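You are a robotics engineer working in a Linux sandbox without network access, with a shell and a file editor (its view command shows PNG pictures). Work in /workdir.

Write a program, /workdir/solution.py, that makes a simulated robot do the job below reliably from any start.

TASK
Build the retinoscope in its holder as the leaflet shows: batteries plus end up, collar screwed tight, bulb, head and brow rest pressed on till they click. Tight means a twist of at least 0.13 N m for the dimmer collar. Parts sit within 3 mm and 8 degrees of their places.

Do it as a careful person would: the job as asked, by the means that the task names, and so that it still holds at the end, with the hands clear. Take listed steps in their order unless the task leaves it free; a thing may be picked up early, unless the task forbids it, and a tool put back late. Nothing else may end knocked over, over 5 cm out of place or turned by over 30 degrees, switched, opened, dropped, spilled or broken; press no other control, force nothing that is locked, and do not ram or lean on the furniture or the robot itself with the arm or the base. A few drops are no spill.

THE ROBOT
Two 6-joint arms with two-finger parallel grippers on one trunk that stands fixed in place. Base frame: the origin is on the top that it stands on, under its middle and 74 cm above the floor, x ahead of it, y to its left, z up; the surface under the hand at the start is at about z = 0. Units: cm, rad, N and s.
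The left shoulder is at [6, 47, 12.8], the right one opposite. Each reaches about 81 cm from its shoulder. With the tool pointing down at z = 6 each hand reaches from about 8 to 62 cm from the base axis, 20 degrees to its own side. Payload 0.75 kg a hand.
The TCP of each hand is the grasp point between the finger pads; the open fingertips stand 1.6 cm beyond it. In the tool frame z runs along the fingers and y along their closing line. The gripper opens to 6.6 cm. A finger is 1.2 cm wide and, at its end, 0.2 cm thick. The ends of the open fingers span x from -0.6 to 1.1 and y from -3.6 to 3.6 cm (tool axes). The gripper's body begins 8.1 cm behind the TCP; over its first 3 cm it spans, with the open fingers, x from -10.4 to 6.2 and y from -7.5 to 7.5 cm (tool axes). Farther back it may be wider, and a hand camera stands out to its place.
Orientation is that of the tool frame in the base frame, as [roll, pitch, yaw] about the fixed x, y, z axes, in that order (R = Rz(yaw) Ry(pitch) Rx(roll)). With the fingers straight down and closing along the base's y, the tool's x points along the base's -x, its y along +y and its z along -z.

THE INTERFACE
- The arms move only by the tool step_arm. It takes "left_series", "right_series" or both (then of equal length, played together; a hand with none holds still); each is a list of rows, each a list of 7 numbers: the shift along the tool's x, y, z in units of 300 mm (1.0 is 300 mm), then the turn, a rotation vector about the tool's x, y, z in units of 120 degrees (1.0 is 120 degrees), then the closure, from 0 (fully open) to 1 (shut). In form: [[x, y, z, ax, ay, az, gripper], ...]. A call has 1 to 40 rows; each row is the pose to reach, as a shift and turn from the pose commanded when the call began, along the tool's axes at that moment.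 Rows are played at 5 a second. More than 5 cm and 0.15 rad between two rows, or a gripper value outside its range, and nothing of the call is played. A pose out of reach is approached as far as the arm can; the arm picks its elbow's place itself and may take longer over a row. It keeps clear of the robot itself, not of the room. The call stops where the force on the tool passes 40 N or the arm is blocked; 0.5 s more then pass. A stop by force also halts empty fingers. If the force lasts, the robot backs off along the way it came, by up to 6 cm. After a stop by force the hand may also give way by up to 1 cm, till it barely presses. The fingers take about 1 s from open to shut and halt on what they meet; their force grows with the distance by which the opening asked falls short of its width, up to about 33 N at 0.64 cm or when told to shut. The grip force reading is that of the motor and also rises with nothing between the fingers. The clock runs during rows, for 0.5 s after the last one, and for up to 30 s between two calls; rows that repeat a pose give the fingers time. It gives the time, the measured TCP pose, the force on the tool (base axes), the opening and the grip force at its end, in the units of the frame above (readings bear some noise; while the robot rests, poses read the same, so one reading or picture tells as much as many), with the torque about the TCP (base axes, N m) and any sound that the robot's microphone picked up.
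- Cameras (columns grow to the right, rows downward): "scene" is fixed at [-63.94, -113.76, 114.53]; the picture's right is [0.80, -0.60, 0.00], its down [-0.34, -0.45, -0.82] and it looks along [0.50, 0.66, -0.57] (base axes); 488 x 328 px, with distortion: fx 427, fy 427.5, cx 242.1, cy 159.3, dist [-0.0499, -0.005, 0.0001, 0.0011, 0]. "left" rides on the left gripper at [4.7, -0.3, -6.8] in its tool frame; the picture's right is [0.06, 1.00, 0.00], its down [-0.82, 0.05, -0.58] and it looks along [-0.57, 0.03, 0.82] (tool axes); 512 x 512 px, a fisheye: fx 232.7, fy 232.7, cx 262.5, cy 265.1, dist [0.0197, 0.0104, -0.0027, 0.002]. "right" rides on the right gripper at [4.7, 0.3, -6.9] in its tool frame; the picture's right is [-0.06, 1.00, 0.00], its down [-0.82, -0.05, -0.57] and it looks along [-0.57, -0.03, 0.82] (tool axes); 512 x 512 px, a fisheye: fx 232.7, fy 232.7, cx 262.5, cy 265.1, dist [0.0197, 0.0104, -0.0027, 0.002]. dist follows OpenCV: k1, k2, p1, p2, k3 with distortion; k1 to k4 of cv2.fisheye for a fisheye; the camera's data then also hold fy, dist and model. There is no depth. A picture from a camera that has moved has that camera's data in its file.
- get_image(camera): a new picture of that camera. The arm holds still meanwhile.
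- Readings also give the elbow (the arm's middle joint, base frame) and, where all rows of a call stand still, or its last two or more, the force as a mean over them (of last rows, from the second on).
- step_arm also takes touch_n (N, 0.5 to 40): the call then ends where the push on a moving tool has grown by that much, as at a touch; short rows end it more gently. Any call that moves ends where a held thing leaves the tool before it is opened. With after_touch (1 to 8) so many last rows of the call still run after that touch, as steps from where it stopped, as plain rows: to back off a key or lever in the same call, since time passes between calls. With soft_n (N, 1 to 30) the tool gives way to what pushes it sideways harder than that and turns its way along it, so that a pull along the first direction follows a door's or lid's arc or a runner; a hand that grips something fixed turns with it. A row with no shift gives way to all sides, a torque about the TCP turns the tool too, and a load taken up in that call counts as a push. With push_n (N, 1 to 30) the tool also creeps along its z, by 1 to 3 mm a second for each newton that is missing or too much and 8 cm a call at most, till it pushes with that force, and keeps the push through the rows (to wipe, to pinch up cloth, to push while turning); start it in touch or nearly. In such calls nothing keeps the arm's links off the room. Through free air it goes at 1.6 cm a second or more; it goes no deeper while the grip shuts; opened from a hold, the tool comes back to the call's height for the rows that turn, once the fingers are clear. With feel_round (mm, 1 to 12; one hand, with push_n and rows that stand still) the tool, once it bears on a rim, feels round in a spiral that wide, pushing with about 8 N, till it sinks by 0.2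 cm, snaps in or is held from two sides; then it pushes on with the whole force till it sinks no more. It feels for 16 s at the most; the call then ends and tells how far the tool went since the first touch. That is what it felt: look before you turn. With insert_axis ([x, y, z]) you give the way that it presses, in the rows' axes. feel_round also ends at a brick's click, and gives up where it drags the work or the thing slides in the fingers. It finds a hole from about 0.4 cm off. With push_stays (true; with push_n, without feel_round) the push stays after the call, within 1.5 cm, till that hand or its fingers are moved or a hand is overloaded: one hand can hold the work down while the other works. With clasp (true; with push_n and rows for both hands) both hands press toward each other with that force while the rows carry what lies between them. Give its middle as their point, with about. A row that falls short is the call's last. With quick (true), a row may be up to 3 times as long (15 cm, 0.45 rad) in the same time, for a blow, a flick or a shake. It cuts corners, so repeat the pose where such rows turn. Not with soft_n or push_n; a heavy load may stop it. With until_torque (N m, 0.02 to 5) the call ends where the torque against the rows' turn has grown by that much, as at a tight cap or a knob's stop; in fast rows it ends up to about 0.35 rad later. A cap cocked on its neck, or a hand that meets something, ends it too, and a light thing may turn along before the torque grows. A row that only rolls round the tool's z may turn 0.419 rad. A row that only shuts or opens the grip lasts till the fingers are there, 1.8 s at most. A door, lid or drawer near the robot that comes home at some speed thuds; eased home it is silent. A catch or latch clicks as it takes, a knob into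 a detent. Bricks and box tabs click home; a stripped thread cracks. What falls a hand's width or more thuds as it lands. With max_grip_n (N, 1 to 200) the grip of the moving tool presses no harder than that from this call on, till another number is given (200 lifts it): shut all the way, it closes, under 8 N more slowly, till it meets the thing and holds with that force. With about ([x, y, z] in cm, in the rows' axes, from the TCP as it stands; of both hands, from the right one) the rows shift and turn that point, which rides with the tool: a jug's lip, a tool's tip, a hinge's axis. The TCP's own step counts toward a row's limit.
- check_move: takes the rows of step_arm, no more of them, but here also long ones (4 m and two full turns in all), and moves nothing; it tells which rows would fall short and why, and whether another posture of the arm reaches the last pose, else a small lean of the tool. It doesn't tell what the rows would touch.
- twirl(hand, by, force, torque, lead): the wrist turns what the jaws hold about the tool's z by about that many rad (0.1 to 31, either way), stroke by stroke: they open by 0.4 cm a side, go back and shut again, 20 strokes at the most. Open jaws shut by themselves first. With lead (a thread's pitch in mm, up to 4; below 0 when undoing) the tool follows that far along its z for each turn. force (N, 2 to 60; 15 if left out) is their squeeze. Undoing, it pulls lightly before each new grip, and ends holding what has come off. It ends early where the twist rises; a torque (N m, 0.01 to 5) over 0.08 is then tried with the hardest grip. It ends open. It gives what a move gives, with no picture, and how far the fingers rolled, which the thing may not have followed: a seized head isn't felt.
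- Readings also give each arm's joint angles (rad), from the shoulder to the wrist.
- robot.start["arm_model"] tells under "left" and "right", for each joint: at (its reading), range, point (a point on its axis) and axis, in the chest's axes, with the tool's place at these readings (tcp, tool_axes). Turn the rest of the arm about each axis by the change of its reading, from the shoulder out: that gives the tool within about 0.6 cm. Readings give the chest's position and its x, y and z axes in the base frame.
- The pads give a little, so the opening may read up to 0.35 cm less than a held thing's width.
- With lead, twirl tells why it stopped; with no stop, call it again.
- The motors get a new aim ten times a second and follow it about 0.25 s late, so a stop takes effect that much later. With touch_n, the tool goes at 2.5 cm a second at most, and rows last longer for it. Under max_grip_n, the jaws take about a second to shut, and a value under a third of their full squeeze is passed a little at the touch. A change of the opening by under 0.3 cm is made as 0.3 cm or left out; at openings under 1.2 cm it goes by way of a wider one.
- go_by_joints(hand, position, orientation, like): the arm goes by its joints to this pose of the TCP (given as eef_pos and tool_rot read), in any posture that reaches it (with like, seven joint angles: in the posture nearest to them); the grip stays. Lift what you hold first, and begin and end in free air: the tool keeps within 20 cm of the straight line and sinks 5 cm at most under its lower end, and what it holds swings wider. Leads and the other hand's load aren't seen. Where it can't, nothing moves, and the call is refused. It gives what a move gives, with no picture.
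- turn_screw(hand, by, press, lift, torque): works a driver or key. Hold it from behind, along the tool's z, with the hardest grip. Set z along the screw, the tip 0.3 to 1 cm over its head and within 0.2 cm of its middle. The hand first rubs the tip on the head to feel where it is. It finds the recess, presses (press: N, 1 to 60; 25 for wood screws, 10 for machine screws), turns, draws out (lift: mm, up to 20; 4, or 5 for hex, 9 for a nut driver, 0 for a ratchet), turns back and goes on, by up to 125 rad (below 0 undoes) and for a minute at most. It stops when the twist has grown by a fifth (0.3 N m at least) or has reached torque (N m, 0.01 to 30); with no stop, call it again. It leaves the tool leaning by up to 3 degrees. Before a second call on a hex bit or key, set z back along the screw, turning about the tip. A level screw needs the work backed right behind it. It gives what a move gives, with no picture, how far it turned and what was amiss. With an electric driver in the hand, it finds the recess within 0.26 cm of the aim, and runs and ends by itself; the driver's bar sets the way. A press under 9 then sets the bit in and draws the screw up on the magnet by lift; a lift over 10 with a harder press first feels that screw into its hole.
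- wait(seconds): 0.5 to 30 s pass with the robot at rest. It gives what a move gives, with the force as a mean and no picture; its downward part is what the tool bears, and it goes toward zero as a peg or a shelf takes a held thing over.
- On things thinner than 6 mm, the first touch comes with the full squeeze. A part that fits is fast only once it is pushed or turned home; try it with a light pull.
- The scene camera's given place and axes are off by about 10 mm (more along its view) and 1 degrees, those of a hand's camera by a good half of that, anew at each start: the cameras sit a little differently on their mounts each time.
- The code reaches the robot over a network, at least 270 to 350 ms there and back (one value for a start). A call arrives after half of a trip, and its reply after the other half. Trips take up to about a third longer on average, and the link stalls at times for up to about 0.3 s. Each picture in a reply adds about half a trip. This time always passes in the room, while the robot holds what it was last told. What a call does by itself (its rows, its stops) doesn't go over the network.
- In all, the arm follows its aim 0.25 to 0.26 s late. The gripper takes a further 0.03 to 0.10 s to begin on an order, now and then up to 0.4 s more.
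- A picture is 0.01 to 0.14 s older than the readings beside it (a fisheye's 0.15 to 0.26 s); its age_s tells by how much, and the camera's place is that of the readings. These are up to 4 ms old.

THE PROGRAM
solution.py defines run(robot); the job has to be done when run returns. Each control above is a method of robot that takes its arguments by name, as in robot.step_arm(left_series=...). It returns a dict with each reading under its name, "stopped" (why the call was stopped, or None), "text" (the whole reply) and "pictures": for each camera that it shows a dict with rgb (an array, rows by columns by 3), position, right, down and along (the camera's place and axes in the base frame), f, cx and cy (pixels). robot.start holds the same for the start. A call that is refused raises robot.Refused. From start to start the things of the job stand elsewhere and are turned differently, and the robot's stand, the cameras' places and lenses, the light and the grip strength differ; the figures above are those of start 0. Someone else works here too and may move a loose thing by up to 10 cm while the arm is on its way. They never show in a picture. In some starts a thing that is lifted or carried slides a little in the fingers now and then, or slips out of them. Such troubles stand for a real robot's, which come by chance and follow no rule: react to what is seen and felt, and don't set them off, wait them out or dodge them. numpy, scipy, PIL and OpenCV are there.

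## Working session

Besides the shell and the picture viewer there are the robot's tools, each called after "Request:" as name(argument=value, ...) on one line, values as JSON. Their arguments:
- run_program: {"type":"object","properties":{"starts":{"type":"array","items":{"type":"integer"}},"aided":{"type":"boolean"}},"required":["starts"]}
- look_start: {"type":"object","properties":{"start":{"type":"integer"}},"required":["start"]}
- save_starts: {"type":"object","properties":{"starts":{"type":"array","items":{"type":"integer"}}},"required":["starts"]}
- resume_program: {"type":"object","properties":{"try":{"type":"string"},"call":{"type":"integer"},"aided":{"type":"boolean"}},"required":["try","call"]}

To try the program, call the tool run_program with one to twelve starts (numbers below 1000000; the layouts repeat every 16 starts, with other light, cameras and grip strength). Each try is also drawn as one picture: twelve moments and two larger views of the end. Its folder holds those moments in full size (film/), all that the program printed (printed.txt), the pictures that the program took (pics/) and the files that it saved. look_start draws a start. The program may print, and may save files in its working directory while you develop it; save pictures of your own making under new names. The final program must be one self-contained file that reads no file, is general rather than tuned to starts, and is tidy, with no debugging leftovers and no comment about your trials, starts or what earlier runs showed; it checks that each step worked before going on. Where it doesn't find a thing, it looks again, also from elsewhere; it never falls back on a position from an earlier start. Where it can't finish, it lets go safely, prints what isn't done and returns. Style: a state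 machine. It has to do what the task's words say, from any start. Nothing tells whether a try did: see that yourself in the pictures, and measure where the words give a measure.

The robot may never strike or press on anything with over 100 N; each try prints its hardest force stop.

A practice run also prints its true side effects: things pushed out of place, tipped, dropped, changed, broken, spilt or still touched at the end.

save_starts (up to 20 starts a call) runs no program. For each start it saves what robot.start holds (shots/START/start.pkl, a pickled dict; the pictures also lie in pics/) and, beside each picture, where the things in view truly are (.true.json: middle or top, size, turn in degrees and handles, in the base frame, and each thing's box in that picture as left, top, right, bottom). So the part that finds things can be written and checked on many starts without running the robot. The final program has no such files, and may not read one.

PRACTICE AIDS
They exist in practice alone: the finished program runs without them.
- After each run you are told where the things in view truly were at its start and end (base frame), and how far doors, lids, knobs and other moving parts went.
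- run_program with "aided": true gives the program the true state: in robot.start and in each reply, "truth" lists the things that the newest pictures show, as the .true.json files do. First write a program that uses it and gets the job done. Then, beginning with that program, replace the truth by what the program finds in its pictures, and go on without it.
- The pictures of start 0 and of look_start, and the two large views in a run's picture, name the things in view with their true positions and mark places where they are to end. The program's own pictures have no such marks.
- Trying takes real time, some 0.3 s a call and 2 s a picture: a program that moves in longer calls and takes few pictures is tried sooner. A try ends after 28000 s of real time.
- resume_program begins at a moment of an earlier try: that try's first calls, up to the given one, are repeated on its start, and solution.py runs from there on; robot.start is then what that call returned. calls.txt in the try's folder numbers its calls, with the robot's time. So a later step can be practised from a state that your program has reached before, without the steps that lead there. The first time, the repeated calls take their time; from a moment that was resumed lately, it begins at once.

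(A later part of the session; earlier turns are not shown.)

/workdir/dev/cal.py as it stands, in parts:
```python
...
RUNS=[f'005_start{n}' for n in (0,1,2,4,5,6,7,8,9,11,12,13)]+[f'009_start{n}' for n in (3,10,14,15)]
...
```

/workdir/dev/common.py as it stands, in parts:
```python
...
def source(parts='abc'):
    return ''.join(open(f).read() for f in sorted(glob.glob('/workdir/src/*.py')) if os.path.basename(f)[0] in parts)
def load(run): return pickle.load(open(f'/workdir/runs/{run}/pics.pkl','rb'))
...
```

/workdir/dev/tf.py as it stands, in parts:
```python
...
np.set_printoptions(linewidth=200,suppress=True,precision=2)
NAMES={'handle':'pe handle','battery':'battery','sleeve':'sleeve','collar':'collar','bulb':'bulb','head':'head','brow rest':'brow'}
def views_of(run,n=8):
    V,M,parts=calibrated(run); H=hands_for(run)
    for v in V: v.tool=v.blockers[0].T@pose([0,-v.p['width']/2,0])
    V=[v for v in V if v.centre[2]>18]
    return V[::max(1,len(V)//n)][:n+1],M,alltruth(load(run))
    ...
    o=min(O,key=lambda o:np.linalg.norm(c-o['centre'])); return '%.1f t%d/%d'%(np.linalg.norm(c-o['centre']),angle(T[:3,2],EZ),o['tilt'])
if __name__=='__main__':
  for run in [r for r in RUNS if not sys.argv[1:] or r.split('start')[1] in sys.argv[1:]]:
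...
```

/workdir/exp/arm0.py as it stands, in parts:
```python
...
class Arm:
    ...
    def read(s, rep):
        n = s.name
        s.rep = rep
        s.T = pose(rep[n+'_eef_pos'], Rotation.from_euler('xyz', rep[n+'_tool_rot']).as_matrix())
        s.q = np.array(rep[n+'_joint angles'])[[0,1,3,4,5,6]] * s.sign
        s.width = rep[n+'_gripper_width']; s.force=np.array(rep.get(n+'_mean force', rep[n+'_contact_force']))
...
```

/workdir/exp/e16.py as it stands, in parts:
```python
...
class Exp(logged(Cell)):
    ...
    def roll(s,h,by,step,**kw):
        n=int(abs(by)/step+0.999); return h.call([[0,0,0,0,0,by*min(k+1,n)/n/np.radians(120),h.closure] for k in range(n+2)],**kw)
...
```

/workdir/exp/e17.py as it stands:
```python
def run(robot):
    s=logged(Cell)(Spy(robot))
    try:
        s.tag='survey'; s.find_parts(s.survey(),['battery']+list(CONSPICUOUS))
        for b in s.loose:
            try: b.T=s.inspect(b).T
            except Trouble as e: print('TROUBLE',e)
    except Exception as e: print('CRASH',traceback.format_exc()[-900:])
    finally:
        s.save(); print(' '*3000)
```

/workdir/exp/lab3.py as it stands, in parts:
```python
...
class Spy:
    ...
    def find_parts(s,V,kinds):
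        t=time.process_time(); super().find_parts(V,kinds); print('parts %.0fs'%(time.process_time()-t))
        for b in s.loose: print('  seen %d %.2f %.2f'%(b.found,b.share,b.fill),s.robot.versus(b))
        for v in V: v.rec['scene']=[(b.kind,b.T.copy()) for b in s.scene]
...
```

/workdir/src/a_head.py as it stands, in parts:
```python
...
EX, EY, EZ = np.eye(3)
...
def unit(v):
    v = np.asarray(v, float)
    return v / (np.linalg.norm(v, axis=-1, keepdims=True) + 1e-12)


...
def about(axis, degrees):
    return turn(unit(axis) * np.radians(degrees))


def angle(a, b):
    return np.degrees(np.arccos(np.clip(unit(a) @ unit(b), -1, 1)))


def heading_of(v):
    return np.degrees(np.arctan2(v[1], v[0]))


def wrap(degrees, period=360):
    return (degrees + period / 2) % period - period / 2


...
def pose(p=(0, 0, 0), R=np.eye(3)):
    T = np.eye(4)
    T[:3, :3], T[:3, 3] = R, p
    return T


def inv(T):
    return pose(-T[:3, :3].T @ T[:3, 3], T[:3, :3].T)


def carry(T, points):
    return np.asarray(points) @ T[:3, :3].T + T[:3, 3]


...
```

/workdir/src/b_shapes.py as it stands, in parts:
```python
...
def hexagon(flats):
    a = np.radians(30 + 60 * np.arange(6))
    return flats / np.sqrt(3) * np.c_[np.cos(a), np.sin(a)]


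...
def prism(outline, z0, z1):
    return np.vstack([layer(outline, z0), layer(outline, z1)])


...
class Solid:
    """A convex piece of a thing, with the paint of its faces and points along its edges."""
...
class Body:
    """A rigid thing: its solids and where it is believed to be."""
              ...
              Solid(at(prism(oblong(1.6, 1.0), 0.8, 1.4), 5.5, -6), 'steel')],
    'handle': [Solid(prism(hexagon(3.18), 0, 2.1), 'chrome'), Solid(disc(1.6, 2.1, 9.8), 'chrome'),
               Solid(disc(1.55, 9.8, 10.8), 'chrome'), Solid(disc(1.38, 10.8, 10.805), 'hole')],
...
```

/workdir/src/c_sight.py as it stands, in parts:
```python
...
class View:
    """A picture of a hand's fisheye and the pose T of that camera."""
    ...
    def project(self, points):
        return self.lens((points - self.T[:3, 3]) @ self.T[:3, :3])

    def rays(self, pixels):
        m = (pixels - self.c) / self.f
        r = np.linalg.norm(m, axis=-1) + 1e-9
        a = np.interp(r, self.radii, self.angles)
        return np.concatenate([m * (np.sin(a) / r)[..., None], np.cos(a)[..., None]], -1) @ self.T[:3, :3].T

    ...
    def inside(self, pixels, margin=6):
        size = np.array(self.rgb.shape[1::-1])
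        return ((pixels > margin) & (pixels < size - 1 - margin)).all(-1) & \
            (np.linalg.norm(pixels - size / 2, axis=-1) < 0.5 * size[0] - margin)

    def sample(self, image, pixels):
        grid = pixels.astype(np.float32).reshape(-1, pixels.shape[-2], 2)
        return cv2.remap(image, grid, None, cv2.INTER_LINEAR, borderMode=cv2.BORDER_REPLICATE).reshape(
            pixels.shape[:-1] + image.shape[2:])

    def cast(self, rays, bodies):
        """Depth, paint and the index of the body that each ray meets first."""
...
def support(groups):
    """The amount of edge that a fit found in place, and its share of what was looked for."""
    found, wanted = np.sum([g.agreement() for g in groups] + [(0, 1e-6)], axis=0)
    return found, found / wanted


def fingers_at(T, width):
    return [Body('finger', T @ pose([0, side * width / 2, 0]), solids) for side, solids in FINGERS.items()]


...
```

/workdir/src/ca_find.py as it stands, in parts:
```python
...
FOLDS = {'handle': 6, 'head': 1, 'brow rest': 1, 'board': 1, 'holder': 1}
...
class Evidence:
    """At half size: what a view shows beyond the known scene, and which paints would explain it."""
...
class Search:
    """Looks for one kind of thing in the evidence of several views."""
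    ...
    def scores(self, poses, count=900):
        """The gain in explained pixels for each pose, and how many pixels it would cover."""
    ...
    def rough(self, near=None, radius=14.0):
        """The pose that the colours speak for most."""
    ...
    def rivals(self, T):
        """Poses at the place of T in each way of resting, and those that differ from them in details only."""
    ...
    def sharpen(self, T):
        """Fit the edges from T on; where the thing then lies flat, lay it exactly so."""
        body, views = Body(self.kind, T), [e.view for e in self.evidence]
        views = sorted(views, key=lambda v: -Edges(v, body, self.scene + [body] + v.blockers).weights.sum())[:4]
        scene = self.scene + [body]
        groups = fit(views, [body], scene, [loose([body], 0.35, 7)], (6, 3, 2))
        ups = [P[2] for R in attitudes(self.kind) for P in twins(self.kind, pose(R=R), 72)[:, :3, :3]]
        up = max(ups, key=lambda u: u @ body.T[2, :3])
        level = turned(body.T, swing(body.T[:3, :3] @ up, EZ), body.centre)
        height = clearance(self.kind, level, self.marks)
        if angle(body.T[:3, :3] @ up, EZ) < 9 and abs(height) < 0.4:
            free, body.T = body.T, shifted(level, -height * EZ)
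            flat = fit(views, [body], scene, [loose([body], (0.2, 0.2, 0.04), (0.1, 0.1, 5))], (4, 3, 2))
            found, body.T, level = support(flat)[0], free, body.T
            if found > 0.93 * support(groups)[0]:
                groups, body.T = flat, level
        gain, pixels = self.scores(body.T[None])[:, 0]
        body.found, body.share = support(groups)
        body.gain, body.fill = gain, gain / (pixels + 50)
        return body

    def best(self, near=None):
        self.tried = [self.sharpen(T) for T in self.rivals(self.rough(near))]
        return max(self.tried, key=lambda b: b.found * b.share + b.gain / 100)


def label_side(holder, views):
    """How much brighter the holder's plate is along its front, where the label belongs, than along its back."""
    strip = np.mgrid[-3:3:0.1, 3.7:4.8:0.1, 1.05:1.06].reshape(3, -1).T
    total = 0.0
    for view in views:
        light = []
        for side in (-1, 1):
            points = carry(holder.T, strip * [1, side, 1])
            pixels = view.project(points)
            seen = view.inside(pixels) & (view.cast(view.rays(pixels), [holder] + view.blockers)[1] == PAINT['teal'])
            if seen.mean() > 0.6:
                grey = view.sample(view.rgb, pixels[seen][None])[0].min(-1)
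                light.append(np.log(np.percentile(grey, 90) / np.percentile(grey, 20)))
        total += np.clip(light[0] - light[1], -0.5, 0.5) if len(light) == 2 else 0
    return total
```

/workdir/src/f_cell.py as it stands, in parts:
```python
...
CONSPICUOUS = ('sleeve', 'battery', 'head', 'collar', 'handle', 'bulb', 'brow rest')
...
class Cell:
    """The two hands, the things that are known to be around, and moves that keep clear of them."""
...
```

View /workdir/tmp/m.png

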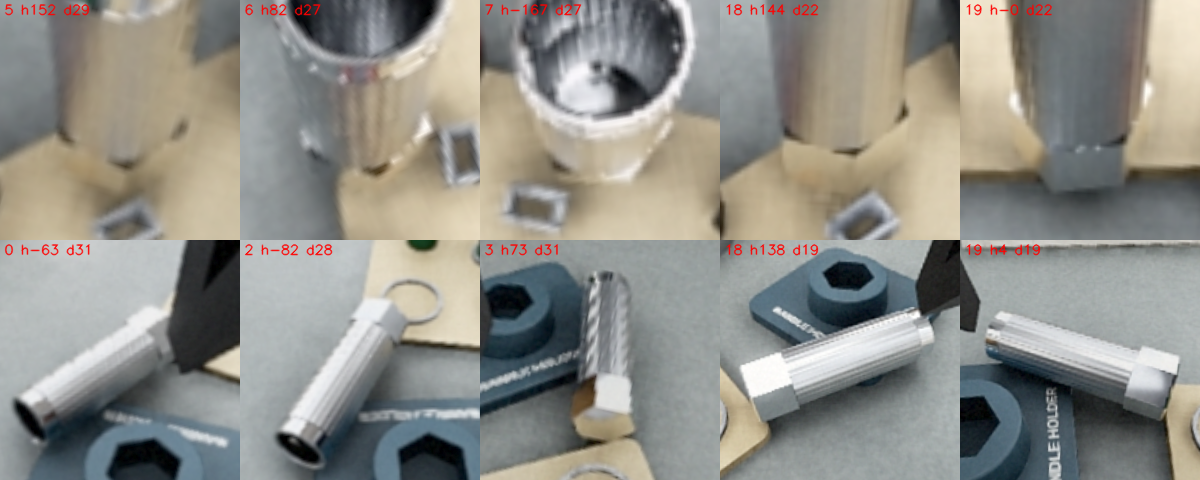

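```bash
cd /workdir; cat > dev/th.py <<'E'
from tf import *
FOOT=Solid(prism(hexagon(3.18), 0, 2.1), 'chrome', spacing=0.12)
def scan(handle,views,scene):
    yaws=np.arange(-30,30,2.0); out=np.zeros((4,len(yaws)))
    kind=np.where(abs(FOOT.tangents[:,2])>0.5,0,np.where(FOOT.points[:,2]<1,1,np.where(np.hypot(*FOOT.points[:,:2].T)>1.68,2,3)))
    for view in views:
        for i,yaw in enumerate(yaws):
            b=Body('handle',handle.T@pose(R=about(EZ,yaw))); eye=carry(inv(b.T),view.centre)
            keep=(FOOT.normals@eye>FOOT.offsets)[FOOT.sides].any(1)
            X=carry(b.T,FOOT.points[keep]); p=view.project(X); al=(view.project(carry(b.T,FOOT.points[keep]+0.01*FOOT.tangents[keep]))-p)*100
            n=unit(al)[:,::-1]*[1,-1]; d,_,own=view.cast(view.rays(p),scene+[b]+view.blockers)
            seen=view.inside(p)&((d>np.linalg.norm(X-view.centre,axis=1)-0.08)|(own<0))
            c=view.sample(view.rgb,p[None]+np.array([-0.9,0.9])[:,None,None]*n); c=np.linalg.norm(c[0]-c[1],axis=1)
            w=seen*np.linalg.norm(al,axis=1)*0.12*(c/(c+15)-0.3)
            out[:,i]+=np.bincount(kind[keep],w,4)
    return yaws,out
def peak(yaws,s):
    s=(np.roll(s,1)+2*s+np.roll(s,-1))/4; i=s.argmax(); a,b,c=s[i-1],s[i],s[(i+1)%len(s)]
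    return yaws[i]+(c-a)/(2*b-a-c+1e-9),(b-np.median(s))
def report(name,h,V,scene,o):
    yaws,out=scan(h,V,scene); up=angle(h.axis,EZ)<20
    ref=wrap(o['yaw']-heading_of(h.T[:3,0]),60) if up else wrap(np.degrees(np.arctan2(h.T[2,1],h.T[2,0])),60)
    print(name,'up ' if up else 'lie',len(V),'ref %5.1f'%ref,*['| %5.1f %4.1f'%(wrap(p-ref,60),q) for p,q in (peak(yaws,s) for s in (out[0],out[1],out[2],out[:3].sum(0),out[0]+out[1]+2*out[2]))])
def run_views(run,idx):
    P=load(run); V=[]
    for i in idx:
        p=P[i]; v=View(p); v.T=p['T']; v.tool=p['T']@inv(p['mount']); v.blockers=fingers_at(v.tool,p['width']); V.append(v)
    return P,V
if __name__=='__main__':
  for run in ('021_start16','021_start17'):
    P,V=run_views(run,[18,19]); B=[Body(k,T) for k,T in P[19]['scene']]; h=B.pop(P[19]['target']); report(run,h,V,B,tru(P[19],'pe handle'))
  for run in RUNS:
    V,M,truth=views_of(run,14); scene=[Body('mast',pose()),Body('leaflet',pose())]+M; o=[o for o in truth if 'pe handle' in o['name']][0]
    E=[Evidence(v,scene) for v in V]; h=Search('handle',E,scene).best(np.array(o['centre'])) if o['tilt']>10 else Search('handle',E,scene).sharpen(pose(np.array(o['centre'])-[0,0,5.4]))
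    report(run.ljust(11),h,[v for v in V if np.linalg.norm(v.centre-h.T[:3,3])<32],scene,o)
E
export OMP_NUM_THREADS=1 OPENBLAS_NUM_THREADS=1; python3 dev/th.py
```

```text
021_start16 lie 2 ref  10.4 |  17.2  8.1 |   4.3  2.6 | -25.9  2.1 |  17.2 13.7 |  17.0 13.8
021_start17 up  2 ref  20.1 |  -1.8 12.8 |   1.1  8.7 |  -1.9 13.8 |  -1.2 36.2 |  -1.3 49.1
005_start0  lie 7 ref   9.3 |  16.8 140.3 |  20.3  4.5 |  19.6 12.8 |  17.2 158.0 |  17.5 168.7
005_start1  up  5 ref   3.6 |   0.3  2.2 |  15.4  4.7 |  -1.3 21.3 |   0.3 22.7 |  -0.2 45.2
005_start2  up  6 ref  28.5 |   0.5 17.4 |   1.5  0.0 |   0.2 11.0 |   0.4 30.9 |   0.3 43.3
005_start4  up  8 ref -29.9 |   1.1 23.6 |  -0.1  0.0 |   0.8 10.3 |   1.0 34.5 |   1.0 45.2
005_start5  up  7 ref  29.7 |   0.0 18.0 |   0.3  0.0 |  -0.6 17.6 |  -0.2 37.4 |  -0.4 55.5
005_start6  lie 6 ref  -8.5 |  -3.0 21.3 | -10.6  3.2 |   7.7  6.1 |  -2.7 22.9 |  -1.7 24.6
005_start7  lie 7 ref   8.9 |  17.1 55.5 |  -1.5  6.6 |  12.6  2.6 |  16.0 60.7 |  15.8 62.4
005_start8  lie 7 ref  -0.0 |   2.4 57.4 |   6.8 10.7 |   9.7  3.1 |   2.9 67.0 |   2.9 70.1
005_start9  up  6 ref -25.4 |  -0.5 16.1 |  -4.6  0.0 |  -0.7 10.6 |  -0.5 27.6 |  -0.6 38.2
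005_start11 up  6 ref -27.5 |   0.2 16.7 |  -2.5  0.0 |   0.1 14.0 |   0.2 30.1 |   0.2 43.8
005_start12 up  6 ref -20.2 | -23.5  8.5 | -15.4 10.3 |  -1.8 18.2 |  -7.0 21.1 |  -2.2 38.5
005_start13 up  6 ref  28.4 |   0.4 17.9 |   1.6  0.0 |   0.5 15.6 |   0.4 34.8 |   0.5 51.9
009_start3  up  4 ref  29.3 |  -0.2 14.2 |   0.7  0.0 |  -0.1 10.1 |  -0.2 24.0 |  -0.2 34.2
009_start10 up  5 ref  28.8 |   0.7 19.3 |   1.2  0.0 |  -0.2 15.5 |   0.3 34.9 |   0.1 50.2
009_start14 up  3 ref -26.0 |  -3.1 16.6 |  -4.0  0.0 |  -3.7  8.9 |  -3.2 25.4 |  -3.3 34.1
009_start15 up  3 ref -29.9 |  -1.7 15.0 |  -0.1  0.0 |   2.1  9.7 |  -1.5 25.7 |  -1.4 35.5
```

```bash
cd /workdir; python3 - <<'E'
s=open('src/ca_find.py').read()
s=s.replace("""        gain, pixels = self.scores(body.T[None])[:, 0]
        body.found, body.share = support(groups)
        body.gain, body.fill = gain, gain / (pixels + 50)
        return body

    def best(self, near=None):
        self.tried = [self.sharpen(T) for T in self.rivals(self.rough(near))]
        return max(self.tried, key=lambda b: b.found * b.share + b.gain / 100)
""","""        gain, pixels = self.scores(body.T[None])[:, 0]
        body.found, body.share = support(groups)
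        body.fill, body.merit = gain / (pixels + 50), body.found * body.share + gain / 100
        if self.kind == 'handle':
            body.merit += 0.15 * turn_foot(body, views, scene)
        return body

    def best(self, near=None):
        self.tried = [self.sharpen(T) for T in self.rivals(self.rough(near))]
        return max(self.tried, key=lambda b: b.merit)


def turn_foot(handle, views, scene):
    \"\"\"Turn the handle about its axis till the edges of its six-sided foot match the views; tells how clear that is.\"\"\"
    foot, start, yaws = handle.solids[0], handle.T, np.arange(-30, 30, 2.0)
    ledge = (foot.points[:, 2] > 2.09) * np.where(np.hypot(*foot.points[:, :2].T) > 1.68, 1, -1)
    totals = np.zeros(len(yaws))
    for (k, yaw), view in itertools.product(enumerate(yaws), views):
        handle.T = start @ pose(R=about(EZ, yaw))
        front = (foot.normals @ carry(inv(handle.T), view.centre) > foot.offsets)[foot.sides].any(1)
        points = carry(handle.T, foot.points)
        pixels = view.project(points)
        along = view.project(carry(handle.T, foot.points + foot.tangents * foot.lengths[:, None])) - pixels
        depth, _, owner = view.cast(view.rays(pixels), scene + view.blockers)
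        seen = front & view.inside(pixels) & ((depth > np.linalg.norm(points - view.centre, axis=1) - 0.08) | (owner < 0))
        sides = view.sample(view.rgb, pixels + np.array([-0.9, 0.9])[:, None, None] * unit(along)[:, ::-1] * [1, -1])
        contrast = np.linalg.norm(sides[0] - sides[1], axis=1)
        totals[k] += (seen * (1 + ledge) * np.linalg.norm(along, axis=1)) @ (contrast / (contrast + 15) - 0.3)
    totals = (np.roll(totals, 1) + 2 * totals + np.roll(totals, -1)) / 4
    before, best, after = totals[np.arange(-1, 2) + totals.argmax() - len(yaws) * (totals.argmax() > 0)]
    handle.T = start @ pose(R=about(EZ, yaws[totals.argmax()] + (after - before) / (2 * best - before - after + 1e-9)))
    return best - np.median(totals)
""")
open('src/ca_find.py','w').write(s)
s=open('src/b_shapes.py').read()
s=s.replace("Solid(prism(hexagon(3.18), 0, 2.1), 'chrome')","Solid(prism(hexagon(3.18), 0, 2.1), 'chrome', spacing=0.15)")
open('src/b_shapes.py','w').write(s)
E
cat > dev/layouts.py <<'E'
from tf import *
exec(source('ef'))
def check(b,truth):
    O=[o for o in truth if NAMES[b.kind] in o['name']]
    if not O: return ' %s?'%b.kind
    o=min(O,key=lambda o:np.linalg.norm(b.centre-o['centre'])); d=np.linalg.norm(b.centre-o['centre']); t=angle(b.axis,EZ)
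    dt=min(abs(t-o['tilt']),abs(180-t-o['tilt'])) if b.kind=='sleeve' else abs(t-o['tilt']); dy=wrap(heading_of(b.T[:3,0])-o['yaw'],360/FOLDS.get(b.kind,1e9))
    bad=d>0.4 or dt>6 or abs(dy)>5 and abs(b.T[2,0])<0.5
    return ' %s d%.1f t%d/%d dy%d (%.2f %.2f)'%(b.kind,d,t,o['tilt'],dy,b.share,b.fill) if bad else ''
if __name__=='__main__':
  for run in [r for r in RUNS if r.split('start')[1] in sys.argv[1:]]:
    V,M,truth=views_of(run,14); c=Cell.__new__(Cell); c.fixtures=[Body('mast',pose()),Body('leaflet',pose())]; c.board,c.holder=M; c.stack=[]; t=time.time()
    c.find_parts(V,['battery']+list(CONSPICUOUS)); print(run,'%.0fs'%(time.time()-t),'label %.1f'%label_side(M[1],V),''.join(check(b,truth) for b in c.loose),flush=True)
    pickle.dump([(b.kind,b.T) for b in M+c.loose],open('tmp/lay%s.pkl'%run.split('start')[1],'wb'))
E
export OMP_NUM_THREADS=1 OPENBLAS_NUM_THREADS=1; (python3 dev/layouts.py 0 1 2 3 4 5 6 7 > tmp/p1.txt 2>&1 &  python3 dev/layouts.py 8 9 10 11 12 13 14 15 > tmp/p2.txt 2>&1; wait); cat tmp/p1.txt tmp/p2.txt
```

```text
005_start0 6s label 2.5 
005_start1 6s label 1.5  brow rest d0.4 t89/90 dy179 (0.48 0.65)
005_start2 6s label 2.5 
005_start4 6s label 2.4  battery d10.2 t14/0 dy0 (0.03 0.25) brow rest d0.1 t89/90 dy-179 (0.40 0.40)
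005_start5 6s label 3.5  bulb d0.1 t80/90 dy0 (0.37 0.60) brow rest d0.1 t5/0 dy179 (0.48 0.42)
005_start6 6s label 2.5  brow rest d0.3 t169/0 dy1 (0.40 0.43)
005_start7 6s label 2.7  head d0.1 t0/0 dy-177 (0.39 0.20) brow rest d0.1 t89/90 dy179 (0.42 0.68)
009_start3 9s label 2.6 
005_start8 6s label 3.5  handle d0.5 t105/90 dy-7 (0.26 0.13)
005_start9 6s label 2.0  brow rest d0.1 t179/180 dy179 (0.39 0.38)
005_start11 6s label 1.6  head d0.1 t0/0 dy-178 (0.40 0.27) brow rest d0.1 t96/109 dy-179 (0.51 0.30)
005_start12 6s label 3.0  head d0.1 t0/0 dy-177 (0.40 0.05) handle d7.7 t97/0 dy-17 (0.17 0.09) bulb d0.1 t90/97 dy0 (0.44 0.56) brow rest d66.0 t175/90 dy164 (0.03 -0.00)
005_start13 6s label 3.0  brow rest d0.1 t90/90 dy-179 (0.49 0.63)
009_start10 9s label 4.9  brow rest d0.1 t89/90 dy-179 (0.38 0.14)
009_start14 9s label 6.0  brow rest d0.6 t177/0 dy0 (0.40 0.22)
009_start15 8s label 6.6  brow rest d0.4 t160/90 dy-3 (0.41 0.20)
```

```bash
cd /workdir && wc -l src/*.py exp/lab3.py exp/e16.py exp/e17.py dev/*.py
```

```text
    87 src/a_head.py
   212 src/b_shapes.py
   269 src/c_sight.py
   252 src/ca_find.py
   189 src/d_hand.py
   197 src/e_plan.py
   238 src/f_cell.py
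    65 exp/lab3.py
    96 exp/e16.py
    10 exp/e17.py
    34 dev/cal.py
    29 dev/common.py
    13 dev/cover.py
    15 dev/crop.py
     8 dev/lay.py
    14 dev/layouts.py
    62 dev/shape.py
    13 dev/show.py
    19 dev/t1.py
    11 dev/t10.py
    13 dev/t2.py
    33 dev/t3.py
    42 dev/t4.py
    10 dev/t5.py
    21 dev/t6.py
    31 dev/t7.py
    34 dev/t8.py
     7 dev/t9.py
    33 dev/tc.py
    21 dev/tf.py
    35 dev/th.py
    15 dev/tp.py
    10 dev/view.py
    12 dev/zoom.py
  2150 total
```

```bash
cd /workdir && cat src/a_head.py src/b_shapes.py
```

```text
import itertools

import numpy as np
import cv2
from scipy.spatial import ConvexHull
from scipy.spatial.transform import Rotation

EX, EY, EZ = np.eye(3)


# ---------------------------------------------------------------- geometry

def unit(v):
    v = np.asarray(v, float)
    return v / (np.linalg.norm(v, axis=-1, keepdims=True) + 1e-12)


def cross(a, b):
    return a[..., [1, 2, 0]] * b[..., [2, 0, 1]] - a[..., [2, 0, 1]] * b[..., [1, 2, 0]]


def turn(vector):
    return cv2.Rodrigues(np.array(vector, float))[0]


def turn_vector(R):
    return Rotation.from_matrix(R).as_rotvec()


def about(axis, degrees):
    return turn(unit(axis) * np.radians(degrees))


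def angle(a, b):
    return np.degrees(np.arccos(np.clip(unit(a) @ unit(b), -1, 1)))


def heading_of(v):
    return np.degrees(np.arctan2(v[1], v[0]))


def wrap(degrees, period=360):
    return (degrees + period / 2) % period - period / 2


def swing(a, b):
    """The shortest rotation that takes direction a to direction b."""
    return about(cross(a, b) + 1e-9 * EX, angle(a, b))


def pose(p=(0, 0, 0), R=np.eye(3)):
    T = np.eye(4)
    T[:3, :3], T[:3, 3] = R, p
    return T


def inv(T):
    return pose(-T[:3, :3].T @ T[:3, 3], T[:3, :3].T)


def carry(T, points):
    return np.asarray(points) @ T[:3, :3].T + T[:3, 3]


def shifted(T, d):
    return pose(T[:3, 3] + d, T[:3, :3])


def turned(T, R, point):
    """T turned by R about a point."""
    return pose(point + R @ (T[:3, 3] - point), R @ T[:3, :3])


def gap(A, B):
    """Distance (cm) and angle (degrees) between two poses."""
    return (np.linalg.norm(A[:3, 3] - B[:3, 3]),
            np.degrees(np.linalg.norm(turn_vector(A[:3, :3].T @ B[:3, :3]))))


def blend(A, B, s):
    w = turn_vector(A[:3, :3].T @ B[:3, :3])
    return pose(A[:3, 3] + s * (B[:3, 3] - A[:3, 3]), A[:3, :3] @ turn(s * w))


def tool_axes(heading, lean=0.0):
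    """Fingers down, the camera looking toward heading, the fingers leaning that way."""
    return about(EZ, heading) @ about(EY, 180 - lean)


# ---------------------------------------------------------------- shapes

def circle(r, n=28):
    a = (np.arange(n) + 0.5) * 2 * np.pi / n
    return r * (1 + (np.pi / n) ** 2 / 3) * np.c_[np.cos(a), np.sin(a)]


def hexagon(flats):
    a = np.radians(30 + 60 * np.arange(6))
    return flats / np.sqrt(3) * np.c_[np.cos(a), np.sin(a)]


def oblong(w, d, r=0.0, r_left=None):
    """A rectangle with rounded corners; those at -x may have a radius of their own."""
    points = []
    for k, (sx, sy) in enumerate(((1, 1), (-1, 1), (-1, -1), (1, -1))):
        c = r if sx > 0 or r_left is None else r_left
        a = np.radians(90 * k + np.linspace(0, 90, 5 if c else 1))
        points.append(np.c_[sx * (w / 2 - c) + c * np.cos(a), sy * (d / 2 - c) + c * np.sin(a)])
    return np.vstack(points)


def layer(outline, z):
    return np.c_[outline, np.full(len(outline), float(z))]


def prism(outline, z0, z1):
    return np.vstack([layer(outline, z0), layer(outline, z1)])


def disc(r, z0, z1):
    return prism(circle(r, 28 if r > 0.7 else 16), z0, z1)


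class Solid:
    """A convex piece of a thing, with the paint of its faces and points along its edges."""

    def __init__(self, points, paint, top=None, spacing=0.3, exact=True):
        self.exact = exact
        hull = ConvexHull(points)
        self.corners, self.triangles = hull.points[hull.vertices], hull.points[hull.simplices]
        planes, face = np.unique(hull.equations.round(5), axis=0, return_inverse=True)
        self.normals, self.offsets, self.faces = planes[:, :3], -planes[:, 3], face
        self.paints = np.array([PAINT[top if top and n[2] > 0.95 else paint] for n in self.normals])
        self.middle = self.corners.mean(0)
        self.radius = np.linalg.norm(self.corners - self.middle, axis=1).max()
        edges = []
        for i, (corners, others) in enumerate(zip(hull.simplices, hull.neighbors)):
            for k, j in enumerate(others):
                if i < j and self.normals[face[i]] @ self.normals[face[j]] < 0.9999:
                    a, b = hull.points[np.delete(corners, k)]
                    length = np.linalg.norm(b - a)
                    n = max(1, round(length / spacing))
                    edges += [np.r_[a + (b - a) * (m + 0.5) / n, unit(b - a), length / n, face[i], face[j]]
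                              for m in range(n) if length > 0.04]
        edges = np.array(edges)
        self.points, self.tangents, self.lengths = edges[:, :3], edges[:, 3:6], edges[:, 6]
        self.sides = edges[:, 7:].astype(int)
        self.painted = self.paints[self.sides[:, 0]] != self.paints[self.sides[:, 1]]

    def outline(self, eye):
        """Which edge points can show as edges from eye."""
        front = (self.normals @ eye > self.offsets)[self.sides]
        return (front[:, 0] != front[:, 1]) | (front[:, 0] & self.painted)

    def cast(self, eye, rays):
        """The rays that hit, how far along, and the paint there."""
        to = self.middle - eye
        near = np.flatnonzero((rays @ to) ** 2 > to @ to - self.radius ** 2)
        rate = rays[near] @ self.normals.T
        t = (self.offsets - self.normals @ eye) / np.where(abs(rate) < 1e-9, 1e-9, rate)
        entry = np.where(rate <= -1e-9, t, -np.inf)
        face, t_in = entry.argmax(1), entry.max(1)
        hit = (t_in < np.where(rate > -1e-9, t, np.inf).min(1)) & (t_in > 0)
        return near[hit], t_in[hit], self.paints[face[hit]]

    def distance(self, points):
        """About how far the points lie outside."""
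        return (points @ self.normals.T - self.offsets).max(-1)

    def skin(self, spacing):
        """Points all over the surface."""
        n = int(3 * self.radius / spacing) + 2
        shares = np.array([(i, j, n - i - j) for i in range(n + 1) for j in range(n + 1 - i)]) / n
        points = np.vstack([self.corners, (shares @ self.triangles).reshape(-1, 3)])
        return np.vstack([self.corners, points[np.unique(np.round(points / spacing), axis=0, return_index=True)[1]]])


class Body:
    """A rigid thing: its solids and where it is believed to be."""

    def __init__(self, kind, T=None, solids=None):
        self.kind, self.T = kind, T
        self.solids = SHAPES[kind] if solids is None else solids
        self.corners = np.vstack([s.corners for s in self.solids])
        self.middle = (self.corners.min(0) + self.corners.max(0)) / 2
        self.radius = np.linalg.norm(self.corners - self.middle, axis=1).max()

    @property
    def centre(self):
        return carry(self.T, self.middle)

    @property
    def axis(self):
        return self.T[:3, 2]

    def distance(self, points, within=3.0):
        """How far the points lie outside, as far as that is less than within."""
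        distance = np.full(len(points), float(within))
        near = np.flatnonzero(((points - self.centre) ** 2).sum(1) < (self.radius + within) ** 2)
        local = carry(inv(self.T), points[near])
        for s in self.solids:
            close = ((local > s.corners.min(0) - within) & (local < s.corners.max(0) + within)).all(1)
            distance[near[close]] = np.minimum(distance[near[close]], s.distance(local[close]))
        return distance


# The span of each paint in log brightness, log red/green and log blue/green, against the table's colour.
COLOURS = {
    'room': [(-3.0, 1.0), (-2.0, 2.0), (-2.0, 2.0)],
    'table': [(-0.9, 0.3), (-0.025, 0.015), (-0.02, 0.015)],
    'wood': [(-0.7, 0.45), (0.10, 0.2), (-0.33, -0.16)],
    'rim': [(-1.5, -0.4), (0.05, 0.2), (-0.38, -0.1)],
    'teal': [(-1.1, -0.2), (-0.4, -0.14), (0.10, 0.22)],
    'slate': [(-1.8, -0.7), (-0.5, -0.25), (0.13, 0.25)],
    'hole': [(-3.0, -1.1), (-0.35, 0.1), (-0.1, 0.3)],
    'chrome': [(-2.2, 0.7), (-0.02, 0.17), (-0.26, 0.08)],
    'green': [(-2.0, -0.1), (-0.9, -0.25), (-0.65, -0.15)],
    'yellow': [(-1.2, 0.3), (0.18, 0.42), (-1.4, -0.55)],
    'white': [(-0.5, 0.7), (0.02, 0.09), (-0.04, 0.04)],
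    'blue': [(-2.0, 0.0), (-0.7, -0.15), (0.35, 0.85)],
    'red': [(-1.4, 0.0), (0.42, 1.2), (-0.25, 0.05)],
    'black': [(-2.7, -0.75), (-0.02, 0.09), (-0.08, 0.08)],
    'brass': [(-1.2, 0.35), (0.16, 0.42), (-1.1, -0.45)],
    'glass': [(-0.3, 0.4), (0.05, 0.15), (-0.25, -0.05)],
    'grey': [(-0.9, 0.25), (0.0, 0.04), (0.035, 0.09)],
    'steel': [(-0.9, 0.4), (0.01, 0.06), (-0.02, 0.05)],
    'hand': [(-3.0, -0.8), (-0.1, 0.15), (-0.15, 0.15)],
}
PAINT = {name: i for i, name in enumerate(COLOURS)}
SPANS = np.array(list(COLOURS.values()), np.float32)
DARK = SPANS[:, 0, 1] < -0.6


def on_face(points, y, z):
    """Points made along z, set on the face that looks along y."""
    return np.c_[points[:, 0], y + np.sign(y) * points[:, 2], z + points[:, 1]]


def at(points, x, y):
    return points + [x, y, 0]


def softened(w, d, r, r_left, z0, z1, bevel):
    inner = oblong(w - 2 * bevel, d - 2 * bevel, r - bevel, r_left - bevel)
    return np.vstack([prism(inner, z0, z1), prism(oblong(w, d, r, r_left), z0 + bevel, z1 - bevel)])


def seat_ring(r, x, y):
    return [Solid(at(disc(r + 0.29, 0.8, 1.15), x, y), 'steel'), Solid(at(disc(r, 1.15, 1.155), x, y), 'wood')]


SHAPES = {
    'holder': [Solid(prism(oblong(11.97, 10.97, 1.2), 0.05, 1.05), 'slate', 'teal', 0.5),
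               Solid(disc(2.72, 1.05, 3.4), 'slate', 'teal'),
               Solid(prism(hexagon(3.27), 3.4, 3.405), 'hole')],
    'board': [Solid(prism(oblong(19, 19, 1.0), 0, 0.8), 'rim', 'wood', 0.6),
              *seat_ring(1.95, -6, 6), *seat_ring(1.4, 0, 0), *seat_ring(1.4, 6, 0),
              Solid(at(disc(0.8, 0.8, 1.6), -6, 0), 'steel'), Solid(at(disc(0.73, 0.8, 1.7), -6, -6), 'steel'),
              Solid(at(disc(0.55, 0.8, 2.8), 6, 6), 'steel'),
              Solid(at(prism(oblong(1.6, 1.0), 0.8, 1.4), 5.5, -6), 'steel')],
    'handle': [Solid(prism(hexagon(3.18), 0, 2.1), 'chrome', spacing=0.15), Solid(disc(1.6, 2.1, 9.8), 'chrome'),
               Solid(disc(1.55, 9.8, 10.8), 'chrome'), Solid(disc(1.38, 10.8, 10.805), 'hole')],
    'battery': [Solid(disc(1.3, 0.06, 3.4), 'green'), Solid(disc(1.29, 3.4, 4.8), 'yellow', 'white'),
                Solid(disc(1.25, 0, 0.06), 'white'), Solid(disc(0.3, 4.8, 5.0), 'white')],
    'collar': [Solid(disc(1.92, 0, 0.9), 'black'), Solid(disc(1.92, 0.9, 1.2), 'red'),
               Solid(np.vstack([disc(1.6, 1.2, 1.3), layer(circle(0.85), 1.45)]), 'chrome'),
               Solid(disc(0.85, 1.45, 3.0), 'chrome'), Solid(disc(1.6, -0.005, 0), 'red', exact=False)],
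    'bulb': [Solid(disc(0.33, 0, 1.0), 'brass'), Solid(disc(0.58, 1.0, 2.4), 'brass'),
             Solid(np.vstack([disc(0.35, 2.4, 2.9), layer(circle(0.17, 16), 3.2)]), 'glass')],
    'sleeve': [Solid(disc(1.4, 0, 3.0), 'blue'), Solid(disc(1.0, 3.0, 3.005), 'hole'), Solid(disc(1.0, -0.005, 0), 'hole')],
    'head': [Solid(disc(0.89, 0, 1.45), 'chrome'), Solid(disc(1.22, 1.45, 2.5), 'black'),
             Solid(prism(oblong(3.0, 2.36, 0.6), 2.5, 6.1), 'black'),
             Solid(prism(oblong(2.8, 2.18, 0.6), 6.1, 6.8), 'black'), Solid(prism(oblong(1.2, 0.6), 6.8, 6.805), 'hole'),
             Solid(on_face(disc(0.5, 0, 0.05), 1.2, 4.9), 'chrome'),
             Solid(on_face(disc(1.0, 0, 0.1), -1.2, 4.9), 'chrome')],
    'brow rest': [Solid(prism(oblong(1.1, 0.5), 0, 0.6), 'steel'),
                  Solid(softened(4.4, 1.4, 0.6, 0.3, 0.6, 1.8, 0.12), 'grey')],
}


def block(x, y, z):
    return np.array([[a, b, c] for a in x for b in y for c in z], float)


# In the tool frame; a finger's y counts from its pad.
FINGER_TIP = np.vstack([block((-0.17, 0.89), (0, 0.02), (1.6,)), block((-1.52, 1.82), (0.28, 1.97), (-3,))])
FINGER_ROOT = np.vstack([FINGER_TIP[4:], block((-2.3, 2.4), (0.35, 2.8), (-4.8,)), block((-2.3, 2.4), (0.35, 3.0), (-8.1,))])
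FINGERS = {side: [Solid(FINGER_TIP * [1, side, 1], 'hand', spacing=0.15), Solid(FINGER_ROOT * [1, side, 1], 'hand', exact=False)]
           for side in (1, -1)}
PALM = [Solid(block((-2.4, 2.4), (-7.5, 7.5), (-11.5, -8.1)), 'hand'),
        Solid(block((-3.2, 3.2), (-3.6, 3.6), (-23.0, -11.5)), 'hand'),
        Solid(np.vstack([block((-10.4, -6.5), (-2.3, 2.3), (-13.0, -10.3)), block((-8.2,), (-2.3, 2.3), (-8.6,)),
                         block((-3.0,), (-2.3, 2.3), (-14.5, -12.0))]), 'hand')]
LENS_BLOCK = Solid(block((2.4, 6.2), (-1.2, 1.2), (-9.5, -6.8)), 'hand')
SHAPES['mast'] = [Solid(disc(4.5, 0, 5.0), 'hand'),
                  Solid(np.vstack([layer(circle(3.5, 12), 5.0), layer(circle(3.5, 12), 11.0)]), 'hand'),
                  Solid(np.vstack([layer(circle(1.8, 12), 10.0), at(layer(circle(1.8, 12), 60.0), -18, 0)]), 'hand')]
SHAPES['leaflet'] = [Solid(np.vstack([block((39.5, 70), (0,), (0,)), block((34.5, 70), (y,), (0,)), block((57, 70), (0,), (27,)),
                                      block((52, 70), (y,), (27,))]), 'room', spacing=9) for y in (-28, 28)]
```

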